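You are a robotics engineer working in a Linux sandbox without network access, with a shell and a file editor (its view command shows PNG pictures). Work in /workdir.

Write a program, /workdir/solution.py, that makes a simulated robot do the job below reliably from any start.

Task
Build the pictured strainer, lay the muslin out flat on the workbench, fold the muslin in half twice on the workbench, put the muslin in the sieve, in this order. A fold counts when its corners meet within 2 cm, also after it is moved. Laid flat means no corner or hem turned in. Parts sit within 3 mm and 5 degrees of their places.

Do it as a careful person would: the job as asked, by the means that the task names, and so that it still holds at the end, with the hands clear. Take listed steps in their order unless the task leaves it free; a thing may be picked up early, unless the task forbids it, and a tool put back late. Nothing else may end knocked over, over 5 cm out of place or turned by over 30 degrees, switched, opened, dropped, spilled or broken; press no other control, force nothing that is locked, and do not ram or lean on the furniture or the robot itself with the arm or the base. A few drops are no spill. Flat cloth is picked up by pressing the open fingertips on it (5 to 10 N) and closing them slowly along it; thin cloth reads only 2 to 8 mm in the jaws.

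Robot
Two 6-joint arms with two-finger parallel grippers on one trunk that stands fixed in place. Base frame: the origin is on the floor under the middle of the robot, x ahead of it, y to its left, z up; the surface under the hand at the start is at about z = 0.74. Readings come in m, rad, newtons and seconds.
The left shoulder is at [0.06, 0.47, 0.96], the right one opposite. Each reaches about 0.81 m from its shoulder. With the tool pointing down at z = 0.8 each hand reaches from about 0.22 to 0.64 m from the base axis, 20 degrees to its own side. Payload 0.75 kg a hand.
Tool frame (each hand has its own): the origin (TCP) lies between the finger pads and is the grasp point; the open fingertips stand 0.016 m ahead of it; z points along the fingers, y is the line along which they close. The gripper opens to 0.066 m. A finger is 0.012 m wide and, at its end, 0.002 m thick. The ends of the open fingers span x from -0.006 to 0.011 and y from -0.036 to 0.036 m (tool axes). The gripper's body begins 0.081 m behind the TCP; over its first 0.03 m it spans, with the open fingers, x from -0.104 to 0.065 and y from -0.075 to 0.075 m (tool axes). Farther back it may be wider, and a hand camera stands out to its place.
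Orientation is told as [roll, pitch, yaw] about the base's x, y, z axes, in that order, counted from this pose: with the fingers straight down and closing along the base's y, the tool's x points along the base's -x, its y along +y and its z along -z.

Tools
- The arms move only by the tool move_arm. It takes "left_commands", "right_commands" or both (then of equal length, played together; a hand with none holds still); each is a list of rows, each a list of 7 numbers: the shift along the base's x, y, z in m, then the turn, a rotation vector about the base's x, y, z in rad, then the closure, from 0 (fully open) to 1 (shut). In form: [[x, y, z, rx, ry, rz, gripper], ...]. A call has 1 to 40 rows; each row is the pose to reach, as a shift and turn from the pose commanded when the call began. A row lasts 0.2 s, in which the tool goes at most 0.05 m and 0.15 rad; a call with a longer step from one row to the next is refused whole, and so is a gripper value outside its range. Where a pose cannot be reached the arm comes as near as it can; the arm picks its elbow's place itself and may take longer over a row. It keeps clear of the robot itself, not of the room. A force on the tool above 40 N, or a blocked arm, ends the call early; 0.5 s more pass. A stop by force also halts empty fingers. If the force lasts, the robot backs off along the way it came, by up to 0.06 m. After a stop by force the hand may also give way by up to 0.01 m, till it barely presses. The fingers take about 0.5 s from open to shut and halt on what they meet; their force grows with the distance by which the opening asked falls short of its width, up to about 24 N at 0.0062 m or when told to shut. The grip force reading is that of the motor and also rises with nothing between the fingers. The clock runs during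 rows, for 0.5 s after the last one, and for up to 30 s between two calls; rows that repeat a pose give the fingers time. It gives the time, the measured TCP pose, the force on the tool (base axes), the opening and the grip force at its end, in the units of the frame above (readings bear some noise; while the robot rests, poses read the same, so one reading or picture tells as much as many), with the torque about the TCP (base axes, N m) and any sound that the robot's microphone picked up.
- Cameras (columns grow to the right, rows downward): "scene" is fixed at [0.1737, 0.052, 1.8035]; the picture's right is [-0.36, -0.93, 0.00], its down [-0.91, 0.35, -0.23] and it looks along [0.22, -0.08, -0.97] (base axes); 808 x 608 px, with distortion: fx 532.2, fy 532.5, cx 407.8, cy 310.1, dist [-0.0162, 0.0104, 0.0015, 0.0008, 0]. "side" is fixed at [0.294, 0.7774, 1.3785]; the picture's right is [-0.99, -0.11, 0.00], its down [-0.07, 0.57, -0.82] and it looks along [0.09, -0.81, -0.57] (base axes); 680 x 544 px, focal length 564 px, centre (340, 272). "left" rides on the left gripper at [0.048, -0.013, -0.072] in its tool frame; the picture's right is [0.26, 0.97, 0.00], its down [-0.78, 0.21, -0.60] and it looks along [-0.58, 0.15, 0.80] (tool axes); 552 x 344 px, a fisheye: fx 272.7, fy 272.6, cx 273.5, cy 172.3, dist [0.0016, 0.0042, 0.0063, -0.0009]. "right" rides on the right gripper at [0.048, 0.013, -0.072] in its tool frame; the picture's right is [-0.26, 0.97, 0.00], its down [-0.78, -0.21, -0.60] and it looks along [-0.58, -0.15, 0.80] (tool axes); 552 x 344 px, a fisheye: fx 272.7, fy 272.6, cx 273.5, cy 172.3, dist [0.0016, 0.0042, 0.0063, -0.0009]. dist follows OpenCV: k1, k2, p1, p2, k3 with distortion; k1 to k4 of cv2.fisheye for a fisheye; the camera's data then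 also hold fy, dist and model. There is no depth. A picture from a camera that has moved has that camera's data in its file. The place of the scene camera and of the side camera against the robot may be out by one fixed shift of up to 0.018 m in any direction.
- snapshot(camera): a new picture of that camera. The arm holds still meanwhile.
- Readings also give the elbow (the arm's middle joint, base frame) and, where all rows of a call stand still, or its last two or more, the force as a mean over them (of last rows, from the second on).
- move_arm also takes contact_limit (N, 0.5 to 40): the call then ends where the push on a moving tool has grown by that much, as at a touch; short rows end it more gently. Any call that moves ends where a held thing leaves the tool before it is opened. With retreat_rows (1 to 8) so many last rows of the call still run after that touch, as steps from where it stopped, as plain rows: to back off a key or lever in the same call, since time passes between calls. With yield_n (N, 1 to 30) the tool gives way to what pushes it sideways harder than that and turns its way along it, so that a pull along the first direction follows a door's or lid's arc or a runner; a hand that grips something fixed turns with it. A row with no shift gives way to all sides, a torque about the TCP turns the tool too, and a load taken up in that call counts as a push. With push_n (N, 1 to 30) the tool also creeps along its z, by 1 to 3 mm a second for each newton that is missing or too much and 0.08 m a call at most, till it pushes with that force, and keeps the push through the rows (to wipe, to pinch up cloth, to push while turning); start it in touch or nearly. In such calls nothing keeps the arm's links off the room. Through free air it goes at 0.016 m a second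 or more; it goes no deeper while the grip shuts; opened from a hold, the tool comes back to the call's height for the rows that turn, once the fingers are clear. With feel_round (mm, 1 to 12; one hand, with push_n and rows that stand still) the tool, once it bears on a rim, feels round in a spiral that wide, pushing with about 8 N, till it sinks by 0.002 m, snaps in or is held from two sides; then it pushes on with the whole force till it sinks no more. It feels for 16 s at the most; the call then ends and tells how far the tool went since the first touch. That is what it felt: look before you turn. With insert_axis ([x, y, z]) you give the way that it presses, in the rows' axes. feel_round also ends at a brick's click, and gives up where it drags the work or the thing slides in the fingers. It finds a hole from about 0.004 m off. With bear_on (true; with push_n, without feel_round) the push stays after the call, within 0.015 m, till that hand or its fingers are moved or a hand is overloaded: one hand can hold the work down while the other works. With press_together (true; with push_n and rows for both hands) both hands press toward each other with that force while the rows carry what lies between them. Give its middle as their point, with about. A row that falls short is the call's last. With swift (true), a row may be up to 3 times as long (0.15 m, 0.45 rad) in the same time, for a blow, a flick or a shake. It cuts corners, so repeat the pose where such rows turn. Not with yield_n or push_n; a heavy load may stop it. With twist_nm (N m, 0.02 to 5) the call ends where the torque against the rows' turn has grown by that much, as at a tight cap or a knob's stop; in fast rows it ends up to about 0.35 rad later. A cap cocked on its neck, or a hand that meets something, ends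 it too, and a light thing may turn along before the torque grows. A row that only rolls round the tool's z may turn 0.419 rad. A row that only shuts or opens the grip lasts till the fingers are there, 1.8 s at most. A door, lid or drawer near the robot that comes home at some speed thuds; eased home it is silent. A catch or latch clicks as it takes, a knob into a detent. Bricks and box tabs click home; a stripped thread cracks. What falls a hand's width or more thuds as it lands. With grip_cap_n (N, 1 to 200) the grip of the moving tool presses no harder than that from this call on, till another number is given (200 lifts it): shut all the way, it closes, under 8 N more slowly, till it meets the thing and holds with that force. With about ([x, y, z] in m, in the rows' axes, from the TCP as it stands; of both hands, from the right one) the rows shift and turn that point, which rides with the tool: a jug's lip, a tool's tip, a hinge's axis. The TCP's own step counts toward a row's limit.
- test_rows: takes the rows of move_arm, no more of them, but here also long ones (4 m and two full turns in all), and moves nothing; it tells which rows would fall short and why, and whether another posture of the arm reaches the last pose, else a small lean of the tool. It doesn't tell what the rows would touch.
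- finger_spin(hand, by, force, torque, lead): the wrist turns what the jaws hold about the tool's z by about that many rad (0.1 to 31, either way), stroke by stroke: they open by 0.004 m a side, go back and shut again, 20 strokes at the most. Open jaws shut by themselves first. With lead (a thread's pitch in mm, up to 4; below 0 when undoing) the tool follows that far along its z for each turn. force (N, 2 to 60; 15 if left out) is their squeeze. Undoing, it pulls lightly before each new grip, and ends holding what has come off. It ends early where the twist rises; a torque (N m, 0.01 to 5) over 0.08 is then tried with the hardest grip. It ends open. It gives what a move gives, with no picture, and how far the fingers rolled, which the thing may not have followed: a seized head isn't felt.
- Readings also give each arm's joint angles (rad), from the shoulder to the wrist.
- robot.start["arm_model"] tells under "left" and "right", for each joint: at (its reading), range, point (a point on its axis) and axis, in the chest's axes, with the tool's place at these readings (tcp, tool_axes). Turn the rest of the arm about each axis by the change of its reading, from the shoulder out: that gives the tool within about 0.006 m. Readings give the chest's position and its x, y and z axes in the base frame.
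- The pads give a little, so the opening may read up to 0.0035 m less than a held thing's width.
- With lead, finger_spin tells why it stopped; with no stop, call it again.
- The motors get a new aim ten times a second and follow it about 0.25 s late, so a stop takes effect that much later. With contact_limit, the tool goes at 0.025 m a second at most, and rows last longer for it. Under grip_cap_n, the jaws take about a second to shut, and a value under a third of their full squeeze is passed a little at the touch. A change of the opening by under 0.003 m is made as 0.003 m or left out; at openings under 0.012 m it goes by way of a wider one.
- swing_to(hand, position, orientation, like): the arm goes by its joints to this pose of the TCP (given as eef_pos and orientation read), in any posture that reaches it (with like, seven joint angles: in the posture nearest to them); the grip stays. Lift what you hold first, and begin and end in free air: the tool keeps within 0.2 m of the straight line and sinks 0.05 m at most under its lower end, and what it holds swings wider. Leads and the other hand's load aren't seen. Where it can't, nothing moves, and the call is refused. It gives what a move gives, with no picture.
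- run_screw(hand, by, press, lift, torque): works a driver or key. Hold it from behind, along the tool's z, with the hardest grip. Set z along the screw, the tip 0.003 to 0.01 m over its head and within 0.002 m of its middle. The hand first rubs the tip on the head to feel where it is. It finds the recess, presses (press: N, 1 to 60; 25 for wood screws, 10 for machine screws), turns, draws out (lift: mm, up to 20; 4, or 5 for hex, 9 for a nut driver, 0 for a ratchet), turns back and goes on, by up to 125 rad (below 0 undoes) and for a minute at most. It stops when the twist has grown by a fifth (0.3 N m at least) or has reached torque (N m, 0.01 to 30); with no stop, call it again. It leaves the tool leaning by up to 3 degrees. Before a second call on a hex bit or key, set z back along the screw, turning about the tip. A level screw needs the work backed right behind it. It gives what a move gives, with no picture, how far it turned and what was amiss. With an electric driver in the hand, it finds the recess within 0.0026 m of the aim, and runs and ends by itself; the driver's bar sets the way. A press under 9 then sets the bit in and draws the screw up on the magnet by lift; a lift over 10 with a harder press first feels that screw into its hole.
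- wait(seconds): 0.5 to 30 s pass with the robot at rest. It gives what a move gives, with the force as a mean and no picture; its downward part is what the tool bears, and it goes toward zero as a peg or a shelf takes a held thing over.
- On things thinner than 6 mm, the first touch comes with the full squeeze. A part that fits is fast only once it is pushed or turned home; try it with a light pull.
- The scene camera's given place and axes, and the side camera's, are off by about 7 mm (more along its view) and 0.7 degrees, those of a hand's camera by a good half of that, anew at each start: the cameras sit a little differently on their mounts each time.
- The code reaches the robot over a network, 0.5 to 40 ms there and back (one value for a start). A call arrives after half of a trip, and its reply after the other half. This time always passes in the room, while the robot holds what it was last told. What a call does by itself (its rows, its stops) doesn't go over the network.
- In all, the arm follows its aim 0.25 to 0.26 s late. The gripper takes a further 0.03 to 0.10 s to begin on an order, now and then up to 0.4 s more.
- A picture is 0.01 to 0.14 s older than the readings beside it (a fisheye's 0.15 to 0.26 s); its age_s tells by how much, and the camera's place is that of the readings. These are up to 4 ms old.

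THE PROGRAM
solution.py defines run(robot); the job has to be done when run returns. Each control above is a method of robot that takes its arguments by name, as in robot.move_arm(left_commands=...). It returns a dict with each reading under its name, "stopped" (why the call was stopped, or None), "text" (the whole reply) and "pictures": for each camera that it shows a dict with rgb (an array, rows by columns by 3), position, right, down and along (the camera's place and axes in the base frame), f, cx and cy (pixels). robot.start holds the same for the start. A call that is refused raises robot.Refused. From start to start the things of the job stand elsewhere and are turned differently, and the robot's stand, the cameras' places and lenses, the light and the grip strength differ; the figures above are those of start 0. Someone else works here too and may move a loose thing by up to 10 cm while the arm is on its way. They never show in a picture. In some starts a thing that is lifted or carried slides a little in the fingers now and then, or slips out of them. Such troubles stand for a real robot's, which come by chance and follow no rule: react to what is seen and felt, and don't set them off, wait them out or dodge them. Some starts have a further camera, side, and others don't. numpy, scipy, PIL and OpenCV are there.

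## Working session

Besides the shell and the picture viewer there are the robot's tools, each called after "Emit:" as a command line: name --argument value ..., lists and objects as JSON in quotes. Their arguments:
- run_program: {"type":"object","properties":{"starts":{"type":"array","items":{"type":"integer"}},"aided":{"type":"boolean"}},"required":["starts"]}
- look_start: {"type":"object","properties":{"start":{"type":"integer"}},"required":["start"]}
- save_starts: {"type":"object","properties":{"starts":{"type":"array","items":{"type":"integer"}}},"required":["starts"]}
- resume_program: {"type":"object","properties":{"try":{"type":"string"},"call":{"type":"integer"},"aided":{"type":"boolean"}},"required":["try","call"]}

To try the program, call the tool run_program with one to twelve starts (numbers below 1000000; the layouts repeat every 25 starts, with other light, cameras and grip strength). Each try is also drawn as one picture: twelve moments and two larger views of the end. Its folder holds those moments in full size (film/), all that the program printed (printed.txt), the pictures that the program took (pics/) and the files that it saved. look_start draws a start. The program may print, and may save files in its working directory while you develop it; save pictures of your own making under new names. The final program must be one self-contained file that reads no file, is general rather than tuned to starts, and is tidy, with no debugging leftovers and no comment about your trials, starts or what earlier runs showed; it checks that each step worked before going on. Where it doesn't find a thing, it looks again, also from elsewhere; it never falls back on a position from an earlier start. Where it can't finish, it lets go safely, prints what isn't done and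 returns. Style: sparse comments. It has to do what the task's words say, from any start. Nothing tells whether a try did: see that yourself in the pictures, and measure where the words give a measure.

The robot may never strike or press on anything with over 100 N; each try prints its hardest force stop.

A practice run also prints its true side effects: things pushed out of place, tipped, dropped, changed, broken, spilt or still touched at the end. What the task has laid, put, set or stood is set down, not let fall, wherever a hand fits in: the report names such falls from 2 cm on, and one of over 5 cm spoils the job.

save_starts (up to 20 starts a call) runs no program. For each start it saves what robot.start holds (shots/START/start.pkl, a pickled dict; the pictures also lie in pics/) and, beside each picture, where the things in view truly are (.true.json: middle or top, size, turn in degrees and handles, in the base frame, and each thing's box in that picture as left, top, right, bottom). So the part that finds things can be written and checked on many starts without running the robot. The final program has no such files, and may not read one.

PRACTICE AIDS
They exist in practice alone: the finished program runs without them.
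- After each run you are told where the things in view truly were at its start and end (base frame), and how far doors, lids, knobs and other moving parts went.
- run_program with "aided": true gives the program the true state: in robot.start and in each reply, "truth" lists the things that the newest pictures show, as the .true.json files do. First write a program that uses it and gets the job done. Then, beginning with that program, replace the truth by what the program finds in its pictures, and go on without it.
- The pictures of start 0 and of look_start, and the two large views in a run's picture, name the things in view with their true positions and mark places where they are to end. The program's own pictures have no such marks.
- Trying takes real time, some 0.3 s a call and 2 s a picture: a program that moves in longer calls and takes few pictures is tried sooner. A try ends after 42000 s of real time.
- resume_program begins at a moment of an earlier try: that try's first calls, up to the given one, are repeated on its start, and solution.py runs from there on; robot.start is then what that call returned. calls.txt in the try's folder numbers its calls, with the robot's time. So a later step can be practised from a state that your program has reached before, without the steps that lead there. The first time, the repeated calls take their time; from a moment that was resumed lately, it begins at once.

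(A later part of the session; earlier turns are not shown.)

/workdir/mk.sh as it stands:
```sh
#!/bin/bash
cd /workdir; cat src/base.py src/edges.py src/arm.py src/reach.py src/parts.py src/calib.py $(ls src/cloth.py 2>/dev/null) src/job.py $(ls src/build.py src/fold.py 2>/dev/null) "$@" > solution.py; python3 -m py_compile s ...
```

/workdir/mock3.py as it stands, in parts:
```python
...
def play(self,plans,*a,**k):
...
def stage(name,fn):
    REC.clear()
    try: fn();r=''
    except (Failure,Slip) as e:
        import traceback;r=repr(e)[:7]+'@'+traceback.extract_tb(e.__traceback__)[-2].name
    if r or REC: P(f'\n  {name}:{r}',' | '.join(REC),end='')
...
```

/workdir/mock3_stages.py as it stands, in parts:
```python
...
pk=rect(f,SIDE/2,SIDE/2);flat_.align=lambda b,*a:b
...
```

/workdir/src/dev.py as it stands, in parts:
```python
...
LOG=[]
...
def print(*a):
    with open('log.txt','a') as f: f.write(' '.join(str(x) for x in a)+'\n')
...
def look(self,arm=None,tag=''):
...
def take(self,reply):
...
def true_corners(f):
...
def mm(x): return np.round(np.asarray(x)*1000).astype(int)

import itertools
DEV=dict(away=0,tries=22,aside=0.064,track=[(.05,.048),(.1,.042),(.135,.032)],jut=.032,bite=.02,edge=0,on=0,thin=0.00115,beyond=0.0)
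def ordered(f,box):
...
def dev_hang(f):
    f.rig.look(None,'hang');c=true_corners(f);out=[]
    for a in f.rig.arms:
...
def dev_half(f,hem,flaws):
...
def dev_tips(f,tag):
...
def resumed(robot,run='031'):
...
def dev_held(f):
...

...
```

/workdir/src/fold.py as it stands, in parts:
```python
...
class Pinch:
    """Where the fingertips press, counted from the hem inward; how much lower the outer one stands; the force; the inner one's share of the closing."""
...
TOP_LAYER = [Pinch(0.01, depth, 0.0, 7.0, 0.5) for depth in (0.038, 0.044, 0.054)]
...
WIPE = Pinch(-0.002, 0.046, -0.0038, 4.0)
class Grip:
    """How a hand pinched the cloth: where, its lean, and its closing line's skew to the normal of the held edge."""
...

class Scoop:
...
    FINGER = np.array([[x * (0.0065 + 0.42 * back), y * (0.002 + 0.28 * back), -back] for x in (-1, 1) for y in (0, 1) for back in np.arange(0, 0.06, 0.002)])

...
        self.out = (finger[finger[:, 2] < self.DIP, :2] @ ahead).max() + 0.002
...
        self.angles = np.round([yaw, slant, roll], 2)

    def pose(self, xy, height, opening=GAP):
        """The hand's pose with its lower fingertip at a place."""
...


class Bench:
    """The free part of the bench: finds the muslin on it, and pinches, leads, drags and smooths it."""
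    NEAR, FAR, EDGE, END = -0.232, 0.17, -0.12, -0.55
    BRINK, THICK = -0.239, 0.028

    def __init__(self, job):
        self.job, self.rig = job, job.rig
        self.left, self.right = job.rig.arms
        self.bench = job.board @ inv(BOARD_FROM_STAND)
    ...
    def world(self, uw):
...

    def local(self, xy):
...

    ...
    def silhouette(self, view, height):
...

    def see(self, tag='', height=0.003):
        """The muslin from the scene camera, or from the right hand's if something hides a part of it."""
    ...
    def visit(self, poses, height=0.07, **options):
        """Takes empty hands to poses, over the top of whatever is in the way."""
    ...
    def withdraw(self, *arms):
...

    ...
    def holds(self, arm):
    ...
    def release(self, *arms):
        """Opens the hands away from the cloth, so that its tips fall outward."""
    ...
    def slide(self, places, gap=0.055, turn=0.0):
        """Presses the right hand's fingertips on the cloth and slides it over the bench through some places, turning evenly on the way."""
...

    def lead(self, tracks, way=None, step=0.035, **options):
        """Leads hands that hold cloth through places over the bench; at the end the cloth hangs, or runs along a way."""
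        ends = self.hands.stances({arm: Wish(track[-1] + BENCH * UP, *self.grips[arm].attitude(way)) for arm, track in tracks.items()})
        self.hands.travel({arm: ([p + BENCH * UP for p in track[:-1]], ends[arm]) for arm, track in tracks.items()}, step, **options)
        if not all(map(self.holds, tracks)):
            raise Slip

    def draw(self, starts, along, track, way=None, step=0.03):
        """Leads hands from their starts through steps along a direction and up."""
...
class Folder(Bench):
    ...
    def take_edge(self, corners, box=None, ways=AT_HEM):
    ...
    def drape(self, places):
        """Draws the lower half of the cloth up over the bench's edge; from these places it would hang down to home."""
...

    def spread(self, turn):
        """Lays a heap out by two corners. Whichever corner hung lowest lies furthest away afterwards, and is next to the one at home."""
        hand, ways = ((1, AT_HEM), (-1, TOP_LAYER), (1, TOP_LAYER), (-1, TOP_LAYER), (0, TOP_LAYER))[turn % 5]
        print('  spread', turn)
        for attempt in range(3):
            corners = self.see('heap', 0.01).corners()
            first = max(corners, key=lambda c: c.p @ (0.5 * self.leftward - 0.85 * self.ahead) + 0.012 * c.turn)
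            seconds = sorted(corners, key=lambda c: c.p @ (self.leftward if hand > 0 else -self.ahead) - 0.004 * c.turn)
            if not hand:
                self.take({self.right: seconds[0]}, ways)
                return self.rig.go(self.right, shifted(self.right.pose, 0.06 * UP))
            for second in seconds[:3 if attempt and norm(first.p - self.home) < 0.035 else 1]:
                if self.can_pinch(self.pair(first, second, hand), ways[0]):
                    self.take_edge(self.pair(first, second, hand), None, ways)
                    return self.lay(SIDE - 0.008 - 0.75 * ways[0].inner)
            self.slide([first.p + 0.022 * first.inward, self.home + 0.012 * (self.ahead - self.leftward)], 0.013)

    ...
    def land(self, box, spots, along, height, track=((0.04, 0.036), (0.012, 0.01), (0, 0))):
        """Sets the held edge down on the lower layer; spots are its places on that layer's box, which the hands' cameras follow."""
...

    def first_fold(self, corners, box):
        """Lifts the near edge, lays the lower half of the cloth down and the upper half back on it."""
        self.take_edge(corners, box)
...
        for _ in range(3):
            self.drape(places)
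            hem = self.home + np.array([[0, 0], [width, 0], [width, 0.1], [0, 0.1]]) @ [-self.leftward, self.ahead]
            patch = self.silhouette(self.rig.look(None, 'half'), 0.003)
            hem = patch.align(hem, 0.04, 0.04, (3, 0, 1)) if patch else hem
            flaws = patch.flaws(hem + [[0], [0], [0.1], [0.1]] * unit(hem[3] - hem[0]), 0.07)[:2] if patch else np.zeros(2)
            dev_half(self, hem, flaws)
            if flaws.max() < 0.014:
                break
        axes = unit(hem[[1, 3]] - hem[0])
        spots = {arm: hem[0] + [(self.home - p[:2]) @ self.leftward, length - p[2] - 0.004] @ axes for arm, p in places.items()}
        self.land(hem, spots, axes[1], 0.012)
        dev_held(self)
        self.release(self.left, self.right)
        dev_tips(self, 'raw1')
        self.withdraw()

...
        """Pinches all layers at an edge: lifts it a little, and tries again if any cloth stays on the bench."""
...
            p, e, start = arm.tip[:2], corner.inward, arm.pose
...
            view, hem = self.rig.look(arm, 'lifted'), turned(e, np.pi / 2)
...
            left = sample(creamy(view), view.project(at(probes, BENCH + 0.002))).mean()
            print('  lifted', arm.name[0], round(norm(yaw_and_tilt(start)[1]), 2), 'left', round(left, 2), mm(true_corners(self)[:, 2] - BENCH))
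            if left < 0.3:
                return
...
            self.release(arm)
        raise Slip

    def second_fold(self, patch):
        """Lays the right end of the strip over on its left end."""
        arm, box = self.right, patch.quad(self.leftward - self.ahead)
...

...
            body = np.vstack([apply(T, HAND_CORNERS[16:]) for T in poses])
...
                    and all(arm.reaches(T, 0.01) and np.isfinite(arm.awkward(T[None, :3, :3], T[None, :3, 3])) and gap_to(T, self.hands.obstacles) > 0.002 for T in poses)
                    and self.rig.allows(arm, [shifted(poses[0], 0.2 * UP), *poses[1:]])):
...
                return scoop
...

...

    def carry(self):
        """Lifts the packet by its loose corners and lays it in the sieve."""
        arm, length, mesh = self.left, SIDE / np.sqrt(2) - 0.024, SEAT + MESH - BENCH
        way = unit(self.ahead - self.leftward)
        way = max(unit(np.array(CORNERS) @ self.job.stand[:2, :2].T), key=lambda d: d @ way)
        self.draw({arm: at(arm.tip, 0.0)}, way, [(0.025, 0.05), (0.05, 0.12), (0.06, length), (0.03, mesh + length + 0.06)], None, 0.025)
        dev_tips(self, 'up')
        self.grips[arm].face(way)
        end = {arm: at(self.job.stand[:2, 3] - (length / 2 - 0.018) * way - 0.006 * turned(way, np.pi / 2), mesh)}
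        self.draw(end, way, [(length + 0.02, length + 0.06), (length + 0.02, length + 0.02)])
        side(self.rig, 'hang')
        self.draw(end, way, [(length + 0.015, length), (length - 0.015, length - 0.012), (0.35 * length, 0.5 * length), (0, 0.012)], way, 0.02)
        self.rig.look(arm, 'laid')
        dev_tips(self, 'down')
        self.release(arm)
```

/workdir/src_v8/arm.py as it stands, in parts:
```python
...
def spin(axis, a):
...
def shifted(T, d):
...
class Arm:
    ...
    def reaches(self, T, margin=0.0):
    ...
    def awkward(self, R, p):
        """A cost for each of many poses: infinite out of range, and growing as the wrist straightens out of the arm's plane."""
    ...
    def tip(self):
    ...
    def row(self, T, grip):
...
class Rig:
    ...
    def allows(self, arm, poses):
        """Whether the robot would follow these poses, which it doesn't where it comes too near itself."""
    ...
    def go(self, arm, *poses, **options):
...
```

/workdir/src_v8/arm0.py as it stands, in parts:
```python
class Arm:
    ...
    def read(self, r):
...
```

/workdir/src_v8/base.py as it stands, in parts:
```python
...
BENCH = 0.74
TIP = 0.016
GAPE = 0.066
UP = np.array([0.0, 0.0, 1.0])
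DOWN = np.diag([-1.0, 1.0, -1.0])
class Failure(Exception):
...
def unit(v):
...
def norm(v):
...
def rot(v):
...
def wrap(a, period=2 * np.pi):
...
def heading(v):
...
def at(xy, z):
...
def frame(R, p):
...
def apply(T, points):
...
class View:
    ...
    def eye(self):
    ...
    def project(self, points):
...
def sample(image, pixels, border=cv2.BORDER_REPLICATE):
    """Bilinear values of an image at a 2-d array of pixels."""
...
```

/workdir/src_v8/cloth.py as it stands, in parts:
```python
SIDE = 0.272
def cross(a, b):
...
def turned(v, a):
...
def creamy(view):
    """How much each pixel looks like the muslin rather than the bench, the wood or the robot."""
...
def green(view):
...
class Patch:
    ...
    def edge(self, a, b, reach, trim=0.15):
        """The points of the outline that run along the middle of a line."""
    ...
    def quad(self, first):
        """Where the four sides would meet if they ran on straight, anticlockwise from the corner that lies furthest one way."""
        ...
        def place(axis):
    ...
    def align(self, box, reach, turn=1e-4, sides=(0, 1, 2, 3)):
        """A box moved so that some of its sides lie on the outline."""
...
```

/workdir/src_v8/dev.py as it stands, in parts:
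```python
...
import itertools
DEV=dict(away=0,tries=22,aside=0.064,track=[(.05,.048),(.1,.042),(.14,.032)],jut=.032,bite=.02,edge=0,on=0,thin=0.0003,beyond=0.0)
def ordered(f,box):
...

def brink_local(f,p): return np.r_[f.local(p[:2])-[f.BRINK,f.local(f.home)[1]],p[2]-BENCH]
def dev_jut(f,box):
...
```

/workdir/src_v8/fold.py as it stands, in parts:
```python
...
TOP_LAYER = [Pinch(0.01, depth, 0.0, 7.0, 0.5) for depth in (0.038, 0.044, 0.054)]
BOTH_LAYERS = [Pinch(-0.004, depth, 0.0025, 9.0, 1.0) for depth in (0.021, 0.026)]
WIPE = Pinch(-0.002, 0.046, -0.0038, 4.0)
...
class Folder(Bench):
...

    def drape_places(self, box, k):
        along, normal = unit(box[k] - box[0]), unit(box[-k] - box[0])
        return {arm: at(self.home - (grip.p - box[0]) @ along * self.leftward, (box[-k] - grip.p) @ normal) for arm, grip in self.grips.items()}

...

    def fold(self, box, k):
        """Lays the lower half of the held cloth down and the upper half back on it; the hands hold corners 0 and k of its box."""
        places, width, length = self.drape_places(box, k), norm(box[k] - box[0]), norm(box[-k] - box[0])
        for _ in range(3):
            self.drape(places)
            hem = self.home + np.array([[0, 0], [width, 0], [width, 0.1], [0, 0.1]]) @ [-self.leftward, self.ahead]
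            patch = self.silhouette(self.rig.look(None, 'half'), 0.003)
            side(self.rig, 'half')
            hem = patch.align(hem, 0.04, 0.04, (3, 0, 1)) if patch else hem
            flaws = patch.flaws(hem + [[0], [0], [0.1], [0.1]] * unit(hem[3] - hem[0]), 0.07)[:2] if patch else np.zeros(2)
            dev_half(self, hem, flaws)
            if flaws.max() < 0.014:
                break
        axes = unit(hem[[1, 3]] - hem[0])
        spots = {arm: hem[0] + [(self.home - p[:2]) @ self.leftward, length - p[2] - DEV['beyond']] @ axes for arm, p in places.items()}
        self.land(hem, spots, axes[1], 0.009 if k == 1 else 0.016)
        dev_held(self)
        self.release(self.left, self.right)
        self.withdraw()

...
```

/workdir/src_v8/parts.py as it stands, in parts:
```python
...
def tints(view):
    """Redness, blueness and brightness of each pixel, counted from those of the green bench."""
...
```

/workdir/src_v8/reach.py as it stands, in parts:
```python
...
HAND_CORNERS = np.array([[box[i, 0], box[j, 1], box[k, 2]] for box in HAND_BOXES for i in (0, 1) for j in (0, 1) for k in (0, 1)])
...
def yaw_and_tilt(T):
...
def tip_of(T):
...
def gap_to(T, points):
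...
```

Emit:
resume_program --try "048_start3" --call 307 --aided true

```text
start 3: the program ran to its end; ended at 602 s after 88 calls; force stops 0; side effects: none; picture: runs/053_start3/film.png
truly, at the start (base frame, m): bamboo leg middle [0.389, 0.159, 0.81], turned 90.0 degrees; bamboo leg middle [0.389, 0.099, 0.81], turned 90.0 degrees; bamboo leg middle [0.39, 0.039, 0.81], turned 90.0 degrees; bamboo leg middle [0.39, -0.021, 0.81], turned 90.0 degrees; sieve middle [0.617, 0.281, 0.772], turned -86.0 degrees; muslin middle [0.439, -0.291, 0.76], its own corners [[0.523, -0.286, 0.746], [0.464, -0.236, 0.741], [0.362, -0.235, 0.741], [0.435, -0.39, 0.741]], 22% lying open; workbench top [0.66, -0.255, 0.74], turned 90.0 degrees; sieve top [0.617, 0.281, 0.772], turned 94.0 degrees; parts board middle [0.514, 0.13, 0.75], turned -90.0 degrees; drip stand middle [0.55, 0.01, 0.771], turned -90.0 degrees; basket middle [0.442, -0.626, 0.765], turned -90.0 degrees
truly, at the end (base frame, m): bamboo leg middle [0.685, 0.151, 0.816], turned 148.0 degrees; bamboo leg middle [0.509, 0.147, 0.816], turned 96.0 degrees; bamboo leg middle [0.513, -0.029, 0.816], turned 77.0 degrees; bamboo leg middle [0.689, -0.025, 0.816], turned 103.0 degrees; sieve middle [0.599, 0.061, 0.883], turned -88.0 degrees; muslin middle [0.382, -0.274, 0.744], its own corners [[0.325, -0.387, 0.747], [0.333, -0.385, 0.745], [0.302, -0.158, 0.754], [0.31, -0.156, 0.752]], 45% lying open; workbench top [0.66, -0.255, 0.74], turned 90.0 degrees; sieve top [0.599, 0.061, 0.883], turned 92.0 degrees; basket middle [0.442, -0.626, 0.765], turned -90.0 degrees; parts board middle [0.514, 0.128, 0.75], turned -90.0 degrees; steel platter middle [0.617, -0.625, 0.752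], turned -90.0 degrees; drip stand middle [0.599, 0.061, 0.771], turned -89.0 degrees; small balance middle [0.555, -0.84, 0.772], turned -90.0 degrees; yellow key middle [0.477, -0.891, 0.773], slid to -0.0 (shut 0.0, open 0.002)
truly, parts that move: yellow key slides from 0 (shut) to 2 (open) mm: -0 at the start, -0 to -0 on the way, -0 at the end
```

```bash
cd /workdir; cat runs/053_start3/log.txt; python3 tags.py 4 .85 053_start3 pinched,lifted z
```

```text
strainer 0.56 [49 51] 0
E1 [2.1] lean 0.04 [ 1 32 13 12]
E2 [1.8] lean 0.02 [ 1  4 12 10]
E5 [2.1] lean 0.05 [ 1  1 15 13]
E4 [1.4] lean 0.03 [ 1  3 38 14]
E3 [2.1] lean 0.06 [39 34 15 12]
D1 [2.1] lean 0.03 [58 68 14 12]
```

View /workdir/v/a.png

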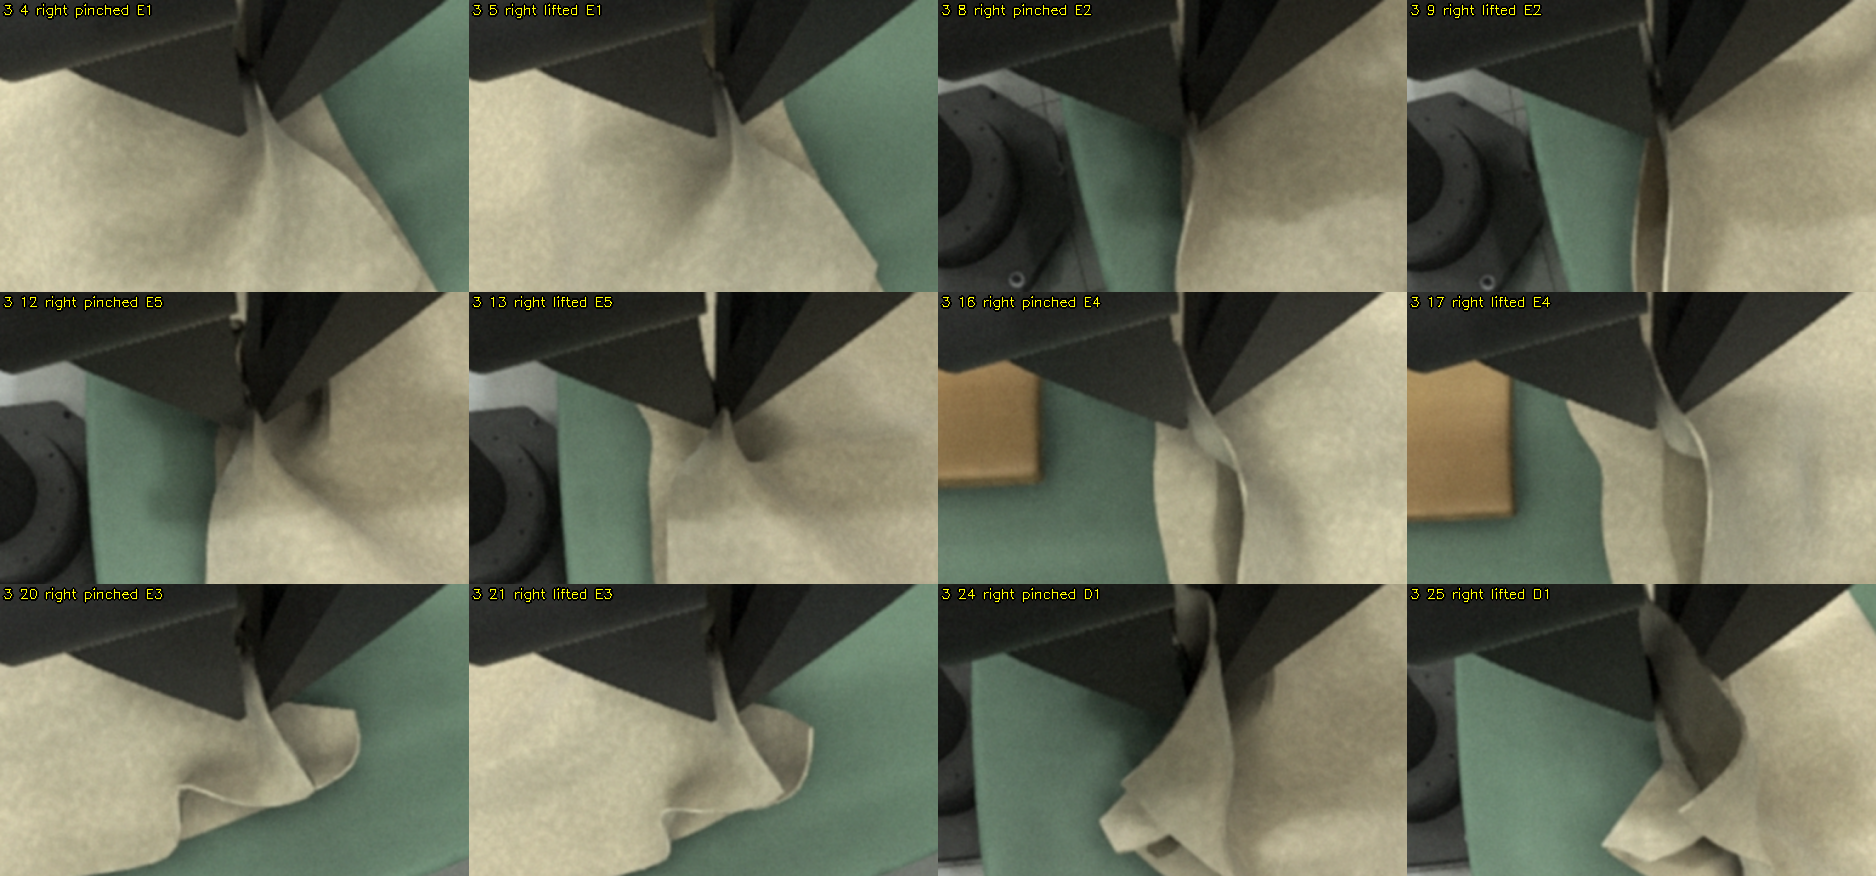

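```bash
cd /workdir && cp -r src src_v8 && python3 - <<'EOF'
import re
s=open('src/fold.py').read()
old=open('src_v7/fold.py').read()
def cut(s,a,b): 
    i=s.index(a);j=s.index(b,i);return i,j
def rep(s,a,b,new):
    i,j=cut(s,a,b);return s[:i]+new+s[j:]
s=s.replace("BOTH_LAYERS = [Pinch(-0.004, depth, 0.0025, 9.0, 1.0) for depth in (0.021, 0.026)]","BOTH_LAYERS = [Pinch(-0.005, depth, 0.001, 10.0, 0.0) for depth in (0.035, 0.042, 0.05)]")
s=rep(s,'class Scoop:','class Bench:','''class Scoop:
    """The left hand slanting along the bench's edge, so that its lower finger can dip beside it and pass under jutting cloth."""
    GAP, DIP, BITE, JUT = 0.06, 0.018, 0.02, 0.022
    FINGER = np.array([[x * (0.0065 + 0.42 * back), y * (0.002 + 0.28 * back), -back] for x in (-1, 1) for y in (0, 1) for back in np.arange(0, 0.06, 0.002)])

    def __init__(self, ahead, yaw, slant, roll):
        self.R = spin(2, heading(ahead) + yaw) @ spin(1, roll) @ rot([-slant, 0, 0]) @ DOWN
        finger = self.FINGER @ self.R.T
        self.out = (finger[finger[:, 2] < self.DIP, :2] @ ahead).max() + 0.002
        self.cost = 120 * max(self.out - 0.014, 0) + roll + 0.5 * abs(yaw - 0.35) - slant
        self.angles = np.round([yaw, slant, roll], 2)

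    def pose(self, xy, height, opening=GAP):
        """The hand's pose with its lower fingertip at a place."""
        return frame(self.R, at(xy, BENCH + height) - self.R @ [0, opening / 2, TIP])


''')
s=rep(s,'    def plan_scoop(','    def lead(','')
s=rep(s,'    def fold(self, box, k):','    def carry(','''    def first_fold(self, corners, box):
        """Lifts the near edge, lays the lower half of the cloth down and the upper half back on it."""
        self.take_edge(corners, box)
        along, normal, width, length = *unit(box[[1, 3]] - box[0]), *norm(box[[1, 3]] - box[0])
        places = {arm: at(self.home - (grip.p - box[0]) @ along * self.leftward, (box[3] - grip.p) @ normal) for arm, grip in self.grips.items()}
        for _ in range(3):
            self.drape(places)
            hem = self.home + np.array([[0, 0], [width, 0], [width, 0.1], [0, 0.1]]) @ [-self.leftward, self.ahead]
            patch = self.silhouette(self.rig.look(None, 'half'), 0.003)
            hem = patch.align(hem, 0.04, 0.04, (3, 0, 1)) if patch else hem
            flaws = patch.flaws(hem + [[0], [0], [0.1], [0.1]] * unit(hem[3] - hem[0]), 0.07)[:2] if patch else np.zeros(2)
            dev_half(self, hem, flaws)
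            if flaws.max() < 0.014:
                break
        axes = unit(hem[[1, 3]] - hem[0])
        spots = {arm: hem[0] + [(self.home - p[:2]) @ self.leftward, length - p[2] - 0.004] @ axes for arm, p in places.items()}
        self.land(hem, spots, axes[1], 0.012)
        dev_held(self)
        self.release(self.left, self.right)
        dev_tips(self, 'raw1')
        self.withdraw()

    def take_stack(self, arm, corner, box):
        """Pinches all layers at an edge: lifts it a little, and tries again if any cloth stays on the bench."""
        for k in range(len(BOTH_LAYERS)):
            self.take({arm: corner}, BOTH_LAYERS[k:], box)
            p, e, start = arm.tip[:2], corner.inward, arm.pose
            self.rig.go(arm, shifted(start, at(0.012 * e, 0.02)), step=0.012)
            view, hem = self.rig.look(arm, 'lifted'), turned(e, np.pi / 2)
            probes = p + np.mgrid[-0.028:-0.012:6j, 0:0.012:7j].T @ [e, hem * np.sign(hem @ start[:2, 0])]
            left = sample(creamy(view), view.project(at(probes, BENCH + 0.002))).mean()
            print('  lifted', arm.name[0], round(norm(yaw_and_tilt(start)[1]), 2), 'left', round(left, 2), mm(true_corners(self)[:, 2] - BENCH))
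            if left < 0.3:
                return
            self.rig.go(arm, shifted(start, at(-0.01 * e, -0.002)), step=0.012)
            self.release(arm)
        raise Slip

    def second_fold(self, patch):
        """Lays the right end of the strip over on its left end."""
        arm, box = self.right, patch.quad(self.leftward - self.ahead)
        along, normal = unit(box[1] - box[0]), turned(unit(box[2] - box[1]), np.pi / 2)
        self.take_stack(arm, patch.tip(box[1] + DEV['aside'] * unit(box[2] - box[1]), normal), box)
        p = self.grips[arm].p
        spot = ((box[1] - p) @ along - 0.004) * along + cross(along, p - box[1]) * unit(box[3] - box[0])
        self.draw({arm: at(p, 0.0)}, -along, DEV['track'], along, 0.015)
        dev_hang(self)
        seen = self.silhouette(self.rig.look(None, 'half'), 0.003)
        stub = box[[0, 0, 3, 3]] + [[0], [0.1], [0.1], [0]] * along
        stub = seen.align(stub, 0.025, 0.04, (2, 3, 0)) if seen else stub
        print('  stub', mm(self.local(stub[0]) - self.local(box[0])))
        self.land(stub, {arm: stub[0] + spot}, along, 0.02, ((0.04, 0.01), (0.012, 0.004), (0, 0)))
        dev_tips(self, 'held2')
        self.release(arm)
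        self.rig.look(arm, 'released')
        self.withdraw(arm)

    def plan_scoop(self, w):
        """The best way to scoop under a hem that crosses the bench's edge at w."""
        arm, angles = self.left, np.mgrid[-0.2:0.61:0.1, 0.45:0.91:0.075, 0:0.51:0.05].reshape(3, -1).T
        for scoop in sorted((Scoop(self.ahead, *a) for a in angles), key=lambda scoop: scoop.cost):
            outer, inner, last = self.world([[self.BRINK - scoop.out - 0.003, w + d] for d in (0.02, -scoop.BITE)] + [[self.BRINK, w - scoop.BITE - 0.004]])
            poses = [scoop.pose(outer, 0.02), scoop.pose(outer, -scoop.DIP), scoop.pose(inner, -scoop.DIP), scoop.pose(last, 0.003, 0)]
            body = np.vstack([apply(T, HAND_CORNERS[16:]) for T in poses])
            if (body[:, 0].min() > 0.145 and body[:, 2].min() > BENCH + 0.008
                    and all(arm.reaches(T, 0.01) and np.isfinite(arm.awkward(T[None, :3, :3], T[None, :3, 3])) and gap_to(T, self.hands.obstacles) > 0.002 for T in poses)
                    and self.rig.allows(arm, [shifted(poses[0], 0.2 * UP), *poses[1:]])):
                print('  stance', scoop.angles, mm(scoop.out))
                return scoop
        raise Failure('there is no room to pick the folded muslin up')

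    def see_brink(self, w):
        """Where the left hand's camera has the bench's edge and a hem that crosses it near w, and how far the cloth juts."""
        view = self.rig.look(self.left, 'brink')
        eye, (u, v) = at(self.local(view.eye), view.eye[2] - BENCH), np.mgrid[-0.045:0.025:0.0005, 0.03:-0.06:-0.0005]
        pixels = view.project(at(self.world(np.stack([self.BRINK + u, w + v], -1)), BENCH + 0.001))
        cloth, bare, light = (sample(np.float32(layer), pixels) for layer in (creamy(view), green(view), tints(view)[..., 2]))
        hem = np.argmax(np.cumsum(0.5 - cloth[88:108].mean(0)))
        beside = bare[:, max(hem - 30, 0):max(hem - 6, 1)] > 0.5
        if not 8 < hem < 130 or beside.mean() < 0.1:
            raise Slip
        under = self.BRINK + u[np.argmax(np.cumsum(0.5 - beside.mean(1))), 0]
        brink = eye[0] + (under - eye[0]) * (1 + self.THICK / eye[2])
        rises = ndimage.gaussian_filter((light - 0.3 * bare)[:, hem + 16:hem + 44], 1.5, order=(1, 0))
        end = self.BRINK + np.median(u[np.argmax(rises, 0), 0])
        print('  brink', mm([brink - self.BRINK, v[0, hem], brink - end]), '#', view.number)
        return np.array([brink, w + v[0, hem]]), brink - end

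    def jut(self, box, scoop, w):
        """Slides the packet till its loose corners jut over the bench's edge; gives where its left side crosses that edge."""
        slant = np.clip((self.EDGE - w) / (SIDE / 2), 0.12, 0.3)
        corner, turn = self.world([self.BRINK - scoop.JUT - 0.012 * slant, w - scoop.JUT * slant]), slant + wrap(heading(-self.leftward) - heading(box[1] - box[0]))
        goal = corner + turned(box - box[0], turn)
        for attempt in range(4):
            self.slide([0.85 * b.mean(0) + 0.15 * b[0] for b in (box, goal)], 0.06, turn)
            dev_tips(self, 'jutted')
            self.visit({self.left: scoop.pose(self.world([self.BRINK - 0.012, w + 0.02]), 0.025)}, grip=1 - scoop.GAP / GAPE)
            spot, jut = self.see_brink(w)
            if abs(jut - scoop.JUT) < 0.004 + 0.001 * attempt:
                return spot - [0, scoop.out * slant]
            box, turn = goal + (scoop.JUT - jut) * self.ahead + (spot[1] - w) * self.leftward, 0.0
            self.withdraw(self.left)
        raise Slip

    def take_packet(self, box):
        """Takes the four loose corners by their faces, with one finger passing under them all."""
        arm, w = self.left, self.local(self.home)[1]
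        scoop = self.plan_scoop(w)
        spot, out, dip, gap = self.jut(box, scoop, w), scoop.out, scoop.DIP, scoop.GAP
        track = [(out, 0.03, 0.005), (out, 0.03, -0.01), (out, 0.03, -dip), (out, 0.03, -dip), (out, 0.02, -dip), (out, 0.01, -dip),
                 (out - 0.001, 0.005, -0.012), (0.011, 0.002, -0.005), (0.009, 0, 0.002), (0.005, 0, 0.004), (0.001, 0, 0.004)]
        track = [(*row, gap) for row in track] + [(0, 0, 0.004, g) for g in np.r_[np.linspace(gap, 0, 8), 0, 0]]
        poses = [scoop.pose(self.world(spot + [-u, d - scoop.BITE]), h, g) for u, d, h, g in track]
        self.rig.play({arm: poses[:4]}, gain=0, dogged=True)
        dev_low(self, spot)
        self.rig.play({arm: poses[4:11]}, gain=0, dogged=True)
        dev_low(self, spot)
        self.rig.play({arm: poses[11:]}, {arm: [1 - row[3] / GAPE for row in track[11:]]}, gain=0, dogged=True)
        dev_scooped(self)
        self.grips[arm] = Grip(arm, arm.pose, arm.tip[:2], -unit(arm.pose[:2, 1]), unit(self.ahead - 0.6 * self.leftward))
        if not self.holds(arm):
            raise Slip

''')
s=rep(s,'    def drape_places(','    def spread(','')
open('src/fold.py','w').write(s)
d=open('src/dev.py').read()
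i=d.index('def brink_local');d=d[:i]+'''def dev_low(f,spot):
    a=f.left;f.rig.look(a,'low');p=apply(a.pose,[0,a.width/2,TIP]);print('  low',mm([*(f.local(p[:2])-spot),p[2]-BENCH]),'tips',*[mm([*(f.local(c[:2])-spot),c[2]-BENCH]) for c in true_corners(f)])
def dev_scooped(f):
    a=f.left;f.rig.look(a,'pinched');c=true_corners(f);B=f.bench[:3,:3]
    print('  scooped',round(a.width*1000,1),*[mm((p-a.tip)@B) for p in c],'#',len(LOG))
'''
d=d.replace("thin=0.0003","thin=0.00115").replace("track=[(.05,.048),(.1,.042),(.14,.032)]","track=[(.05,.048),(.1,.042),(.135,.032)]")
open('src/dev.py','w').write(d)
EOF
cat > src/exp26.py <<'EOF'

def run(robot):
    f=resumed(robot,'048');rig=f.rig;first=f.leftward-f.ahead
    try:
        c=true_corners(f);o=np.argsort(-c[:,1]);a=min(o[:2],key=lambda k:c[k,2]);DEV['low']=[a,[k for k in o[2:] if (k-a)%2][0]]
        dev_tips(f,'fold1')
        f.second_fold(f.see('strip',0.004));dev_tips(f,'fold2')
        f.take_packet(f.see('packet',0.006).quad(first));f.carry();f.withdraw();dev_tips(f,'end')
    except Exception as e:
        import traceback;print('FAIL',repr(e),[(x.name,x.lineno) for x in traceback.extract_tb(e.__traceback__)])
EOF
./mk.sh src/dev.py src/exp26.py; cat mock3.py | head -60; cat mock3_stages.py
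```

```text
# kinematic test of the cloth pipeline on all layouts with synthetic silhouettes
import sys,os,pickle,glob,json,time,numpy as np
src=open('/workdir/mock.py').read();P=print
exec(open('/workdir/solution.py').read().replace('def run(robot)','def run_(robot)'))
exec(src[src.index('class Mock'):src.index('robot=Mock()')])
os.makedirs('/tmp/mock_start0',exist_ok=True);os.chdir('/tmp/mock_start0')
for name in [k for k in list(globals()) if k.startswith('dev_')]: globals()[name]=lambda *a,**k:None
Rig.look=lambda *a,**k:None
Bench.close_up=lambda *a,**k:None
def poly(f,pts):
    m=np.zeros(f.plan.shape,np.uint8);cv2.fillPoly(m,[np.int32(f.plan.cell(f.home+np.array(pts)@[-f.leftward,f.ahead]))],1);return Patch(f.plan,m>0,1.0-m)
def rect(f,a,b): return poly(f,[[0,0],[a,0],[a,b],[0,b]])
REC=[]
_send=Rig.play
def play(self,plans,*a,**k):
    fr=sys._getframe(1)
    while fr.f_code.co_name in('move','go','travel','lead'): fr=fr.f_back
    who=fr.f_code.co_name+('<'+fr.f_back.f_code.co_name if fr.f_code.co_name in('visit','draw','hoist') else '')
    N=len(next(iter(plans.values())));out={}
    for i in range(N):
        Ts=[plans[x][i] if x in plans else x.pose for x in self.arms];g=hand_gaps(Ts[0][None],Ts[1][None])[0,0]
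        if g<.004: out['gap']=min(out.get('gap',(9,)),(round(g*1000),i,N))
        for x,T in zip(self.arms,Ts):
            if x not in plans: continue
            X,_,Z=apply(T,HAND_CORNERS[8:]).T;q=x.ik(T)
            for key,v in (('obs',gap_to(T,OBS)),('stand',np.maximum(X-.172,Z-.89).min()),('bench',Z.min()-BENCH+.004)):
                if v<0: out[x.name[0]+key]=min(out.get(x.name[0]+key,(9,)),(round(v*1000),i,N))
            for j in np.flatnonzero((q<LOW-.02)|(q>HIGH+.03)): out[x.name[0]+'q%d'%j]=(i,N)
            if i and abs(wrap(q[3]-x.ik(plans[x][i-1])[3],np.pi))>.6: out[x.name[0]+'sing']=(i,N)
    if out: REC.append(who+' '+' '.join(k+str(v).replace(' ','') for k,v in out.items()))
    return _send(self,plans,*a,**k)
def stage(name,fn):
    REC.clear()
    try: fn();r=''
    except (Failure,Slip) as e:
        import traceback;r=repr(e)[:7]+'@'+traceback.extract_tb(e.__traceback__)[-2].name
    if r or REC: P(f'\n  {name}:{r}',' | '.join(REC),end='')
for n in map(int,sys.argv[1:]):
    robot=Mock();job=Job(robot);T={t['name']:t for t in json.load(open(f'/workdir/shots/{n}/pics/000_scene.true.json'))['things']};S=T['drip stand']
    job.stand=level([*S['centre'][:2],wrap(np.radians(S['yaw']),np.pi/2)],BOARD);job.board=job.stand@BOARD_FROM_STAND;job.rig.scene_pose=View(robot.start['pictures']['scene']).pose
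    job.stand=job.stand@level([*eval(os.environ.get("SH","0,0")),0]);Rig.play=_send;job.park();f=Folder(job);OBS=f.hands.obstacles;Rig.play=play;t0=time.time()
    P(n,mm(f.local(f.home)),end='');flat_=rect(f,SIDE,SIDE);box=flat_.square(f.leftward-f.ahead);Bench.silhouette=lambda *a:flat_
    def fs():
        if sys._getframe(1).f_code.co_name=='make_room': P(' room',end='');job.stand=job.stand@level([.045,.045,0]);f.hands.obstacles=f.obstacles()
    f.follow_strainer=fs;OBS=OBS[OBS[:,2]>BENCH+.1];stage('room',f.make_room);OBS=f.hands.obstacles
    flat_=rect(f,SIDE,SIDE);box=flat_.square(f.leftward-f.ahead);f.withdraw()
    exec(open('/workdir/mock3_stages.py').read())
    P(f' t{time.time()-t0:.0f}')
true_corners=lambda f:np.zeros((4,3));side=lambda *a:0
DEV['wipe']=1
for hand in (1,-1):
    stage(f'lay{hand}',lambda:(f.take_edge(f.edge_from_home(flat_,box,hand)),f.lay(.246),f.put_down()))
stage('iron',lambda:(f.iron(box),f.slide([f.home+[.12,-.08],f.home+[.015,-.015]],.013)))
tri=poly(f,[[0,0],[.13,.04],[.26,0],[.13,.19]]);f.see=lambda *a:tri
for t in (1,2,4): stage(f'spread{t}',lambda:(f.spread(t),f.put_down()))
stage('f1',lambda:(f.first_fold(f.edge_from_home(flat_,box,1),box),f.withdraw()))
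f.take_stack=lambda arm,c,box:f.take({arm:c},BOTH_LAYERS,box)
stage('f2',lambda:(f.second_fold(rect(f,SIDE,SIDE/2)),f.withdraw()))
pk=rect(f,SIDE/2,SIDE/2);flat_.align=lambda b,*a:b
stage('carry',lambda:(f.scoop(f.jut(pk)),f.carry(),f.withdraw()))
```

```bash
cd /workdir && python3 - <<'EOF'
s=open('mock3_stages.py').read()
s=s.replace("stage('carry',lambda:(f.scoop(f.jut(pk)),f.carry(),f.withdraw()))","""def allows(arm,poses):
    return all(tip_of(T)[0]+T[0,1]*.03>.238-.1*max(0,-T[2,0]) for T in poses[1:3])
job.rig.allows=allows;f.see_brink=lambda w:(np.array([f.BRINK,w]),.022);print=lambda *a:P(*a,end='') if 'stance' in a[0] else 0
stage('carry',lambda:(f.take_packet(pk.quad(f.leftward-f.ahead)),f.carry(),f.withdraw()))""")
s=s.replace("for hand in (1,-1):","ALL=os.environ.get('ALL')\nfor hand in (1,-1) if ALL else ():").replace("for t in (1,2,4):","for t in (1,2,4) if ALL else ():")
open('mock3_stages.py','w').write(s)
EOF
timeout 500 python3 mock3.py 3 9 10 2
```

```text
3 [-216 -142] room
  room: make_room robs(-26,10,14) | make_room robs(-10,0,24)  stance [0.4  0.68 0.  ] 11 t3
9 [-212 -142] room
  room: make_room rstand(-1,19,21) | make_room robs(-26,10,14) | make_room robs(-11,0,23)
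  carry:Failure@take_packet  t3
10 [-188 -182]
  carry:Failure@take_packet  t3
2 [-216 -238]  stance [0.5  0.45 0.  ] 11 t3
```

```bash
cd /workdir && sed -i 's/max(0,-T\[2,0\])/max(0,T[2,0])/' mock3_stages.py && (timeout 500 python3 mock3.py $(seq 0 12) > /tmp/a.txt & timeout 500 python3 mock3.py $(seq 13 24) > /tmp/b.txt; wait; cat /tmp/a.txt /tmp/b.txt | sed 's/room: make_room.*robs([-0-9,]*)//' | tr -s ' ' | paste -sd' ' | sed 's/ t[0-9]* /\n/g')
```

```text
0 [-208 -166] room  stance [0.5 0.52 0.15] 13  carry: visit<jut lstand(-14,24,25) | take_packet lstand(-15,0,4) | take_packet lstand(-15,0,7) | take_packet lstand(-16,7,10) | draw<carry lstand(-3,0,24)
1 [-216 -142] room  stance [0.3 0.6 0. ] 13
2 [-216 -238] stance [0.5 0.45 0. ] 11
3 [-216 -142] room  stance [0.4 0.68 0. ] 11
4 [-188 -182] stance [0.3 0.52 0. ] 13  carry: visit<jut lstand(-5,17,18) | take_packet lstand(-5,0,4) | take_packet lstand(-5,0,7)
5 [-192 -182] stance [0.6 0.45 0.1 ] 11  carry: visit<jut lstand(-7,18,19) | take_packet lstand(-6,0,4) | take_packet lstand(-7,3,7) | take_packet lstand(-12,7,10)
6 [-216 -142] room  stance [0.3 0.6 0. ] 13  carry: visit<jut lstand(-12,22,23) | take_packet lstand(-13,0,4) | take_packet lstand(-12,0,7) | take_packet lstand(-7,7,10)
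7 [-212 -154] room  stance [0.3 0.6 0. ] 13  carry: visit<jut lstand(-2,17,18) | take_packet lstand(-3,0,4) | take_packet lstand(-3,0,7)
8 [-212 -158] room  stance [0.3 0.52 0. ] 13  carry: visit<jut lstand(-3,15,16) | take_packet lstand(-5,0,4) | take_packet lstand(-6,1,7)
9 [-212 -142] room  stance [0.6 0.52 0.35] 16  carry: visit<jut lstand(-13,26,27) | take_packet lstand(-17,0,4) | take_packet lstand(-19,1,7) | take_packet lstand(-22,7,10) | draw<carry lstand(-9,0,22) lbench(-1,3,22)
10 [-188 -182] stance [0.5 0.45 0.15] 14  carry: visit<jut lstand(-12,20,21) | take_packet lstand(-13,0,4) | take_packet lstand(-13,0,7) | take_packet lstand(-14,7,10)
11 [-192 -206] stance [0.3 0.45 0.2 ] 19
12 [-216 -142] room  stance [0.5 0.68 0.1 ] 11  carry: visit<jut lstand(-11,22,23) | take_packet lstand(-11,0,4) | take_packet lstand(-13,3,7) | take_packet lstand(-13,7,10)
13 [-188 -182] stance [0.3 0.52 0.05] 14  carry: visit<jut lstand(-11,22,23) | take_packet lstand(-11,0,4) | take_packet lstand(-10,0,7) | take_packet lstand(-5,7,10)
14 [-208 -202] stance [0.5 0.45 0.05] 12
15 [-216 -142] room  stance [0.4 0.82 0.15] 14  carry: take_packet lstand(-1,2,4) lbench(-1,2,4) | take_packet lstand(-1,0,7) lbench(-1,0,7) | take_packet lstand(-1,7,10) lbench(-1,7,10)
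16 [-212 -206] stance [0.5 0.6 0.1] 11  carry: visit<jut lstand(-4,18,19) | take_packet lstand(-2,0,4) | take_packet lstand(-2,0,7) | take_packet lstand(-4,7,10)
17 [-188 -182] stance [0.4 0.6 0.1] 13
18 [-188 -182] room  stance [0.6 0.45 0.2 ] 13  carry: visit<jut lstand(-16,26,27) | take_packet lstand(-17,0,4) | take_packet lstand(-17,0,7) | take_packet lstand(-21,7,10) | draw<carry lstand(-6,0,24)
19 [-200 -174] room  stance [0.4 0.52 0.1 ] 14  carry: visit<jut lstand(-10,21,22) | take_packet lstand(-12,0,4) | take_packet lstand(-11,0,7) | take_packet lstand(-9,7,10)
20 [-196 -182] stance [0.5 0.52 0.05] 11  carry: visit<jut lstand(-12,18,19) | take_packet lstand(-12,0,4) | take_packet lstand(-13,3,7) | take_packet lstand(-14,7,10) | draw<carry lstand(-1,0,22)
21 [-192 -202] stance [0.5 0.45 0.15] 14  carry: visit<jut lstand(-14,23,24) | take_packet lstand(-15,0,4) | take_packet lstand(-14,0,7) | take_packet lstand(-15,7,10) | draw<carry lstand(0,0,23)
22 [-212 -154] room  stance [0.5 0.52 0.05] 11  carry: visit<jut lstand(-11,20,21) | take_packet lstand(-11,0,4) | take_packet lstand(-14,3,7) | take_packet lstand(-14,7,10)
23 [-204 -186] stance [0.4 0.82 0.15] 14  carry: take_packet lstand(-1,2,4) lbench(-1,2,4) | take_packet lstand(-1,0,7) lbench(-1,0,7) | take_packet lstand(-1,7,10) lbench(-1,7,10)
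24 [-192 -182] room  stance [0.4 0.6 0.05] 12  carry: visit<jut lstand(-15,22,23) | take_packet lstand(-16,0,4) | take_packet lstand(-16,0,7) | take_packet lstand(-14,7,10) t4
```

Emit:
resume_program --try "048_start3" --call 307 --aided true

```text
start 3: the program ran to its end; ended at 507 s after 36 calls; force stops 0; side effects: none; picture: runs/054_start3/film.png
truly, at the start (base frame, m): bamboo leg middle [0.389, 0.159, 0.81], turned 90.0 degrees; bamboo leg middle [0.389, 0.099, 0.81], turned 90.0 degrees; bamboo leg middle [0.39, 0.039, 0.81], turned 90.0 degrees; bamboo leg middle [0.39, -0.021, 0.81], turned 90.0 degrees; sieve middle [0.617, 0.281, 0.772], turned -86.0 degrees; muslin middle [0.439, -0.291, 0.76], its own corners [[0.523, -0.286, 0.746], [0.464, -0.236, 0.741], [0.362, -0.235, 0.741], [0.435, -0.39, 0.741]], 22% lying open; workbench top [0.66, -0.255, 0.74], turned 90.0 degrees; sieve top [0.617, 0.281, 0.772], turned 94.0 degrees; parts board middle [0.514, 0.13, 0.75], turned -90.0 degrees; drip stand middle [0.55, 0.01, 0.771], turned -90.0 degrees; basket middle [0.442, -0.626, 0.765], turned -90.0 degrees
truly, at the end (base frame, m): bamboo leg middle [0.509, 0.147, 0.816], turned 96.0 degrees; bamboo leg middle [0.513, -0.029, 0.816], turned 77.0 degrees; bamboo leg middle [0.689, -0.025, 0.816], turned 103.0 degrees; sieve middle [0.599, 0.061, 0.883], turned -88.0 degrees; muslin middle [0.412, -0.291, 0.743], its own corners [[0.362, -0.426, 0.741], [0.356, -0.424, 0.741], [0.352, -0.159, 0.752], [0.354, -0.158, 0.751]], 49% lying open; workbench top [0.66, -0.255, 0.74], turned 90.0 degrees; sieve top [0.599, 0.061, 0.883], turned 92.0 degrees; basket middle [0.442, -0.626, 0.765], turned -90.0 degrees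; steel platter middle [0.617, -0.625, 0.752], turned -90.0 degrees; parts board middle [0.514, 0.128, 0.75], turned -90.0 degrees; drip stand middle [0.599, 0.061, 0.771], turned -89.0 degrees
```

```bash
cd /workdir; cat runs/054_start3/log.txt; python3 tags.py 5 .7 054_start3 right:,left:,fold2,jutted,end,side:
```

```text
strainer 0.56 [50 50] 0
FOLD1 475 L [-3 -2] R [4 3] z [11 13  2  1] # 2
  pinch B0 r2.1 t56 s0 # 5
  lifted r 0.02 left 0.57 [46 70 13 12]
  pinch B1 r2.1 t49 s0 # 8
  lifted r 0.02 left 0.86 [58 54 12 11]
  pinch B2 r2.4 t46 s0 # 11
  lifted r 0.01 left 1.0 [67 65 12 11]
FAIL Slip() [('run', 2400), ('second_fold', 2159), ('take_stack', 2153)]
```

View /workdir/v/a.png

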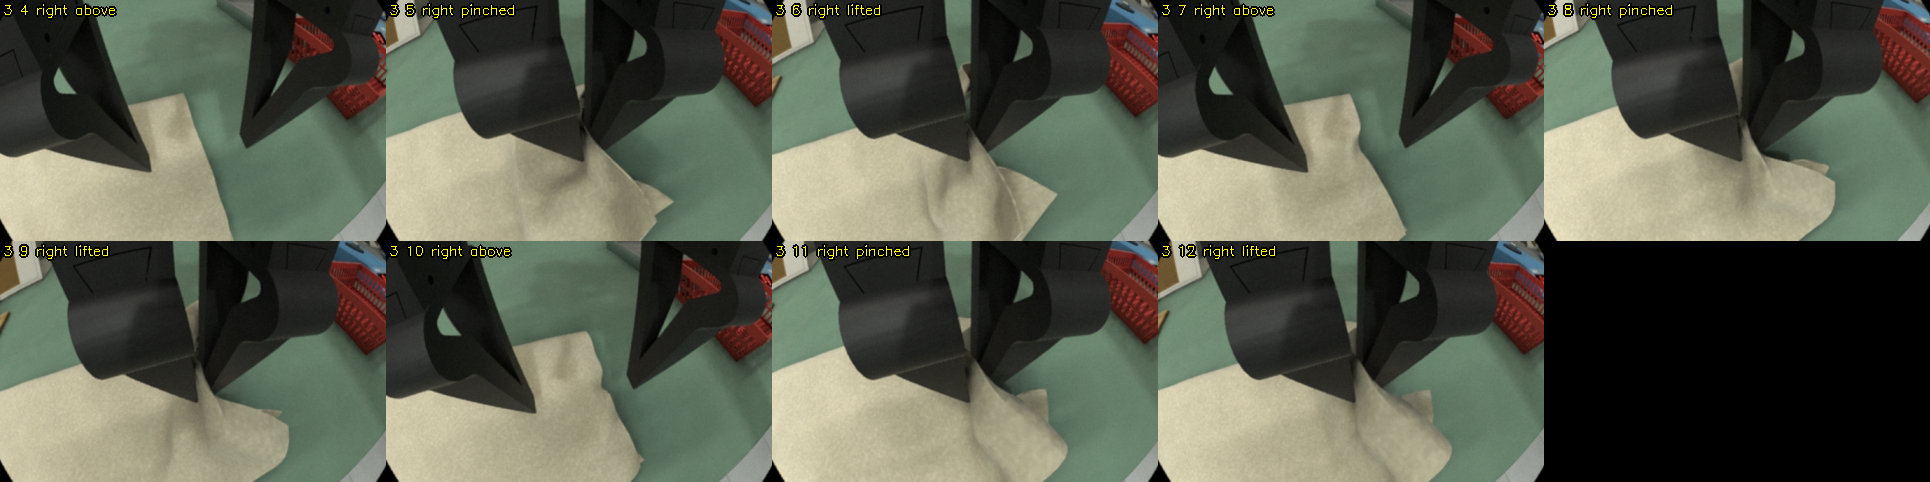

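```bash
cd /workdir && cat > ed.py <<'EOF'
class Ed:
    def __init__(s,name): s.name='/workdir/src/'+name;s.t=open(s.name).read()
    def __enter__(s): return s
    def __exit__(s,e,*a):
        if not e: open(s.name,'w').write(s.t)
    def sub(s,a,b):
        assert s.t.count(a)==1,(s.t.count(a),a);s.t=s.t.replace(a,b)
    def span(s,a,b,new):
        i=s.t.index(a);j=s.t.index(b,i) if b else len(s.t);s.t=s.t[:i]+new+s.t[j:]
EOF
python3 - <<'EOF'
from ed import *
with Ed('fold.py') as e:
    e.span('    def take_stack(','    def second_fold(','')
    e.sub("self.take_stack(arm, patch.tip(box[1] + DEV['aside'] * unit(box[2] - box[1]), normal), box)","self.take({arm: patch.tip(box[1] + DEV['aside'] * unit(box[2] - box[1]), normal)}, BOTH_LAYERS, box)")
    e.sub("for depth in (0.035, 0.042, 0.05)]","for depth in (0.036, 0.042)]")
EOF
./mk.sh src/dev.py src/exp26.py
```

```text
(no output)
```

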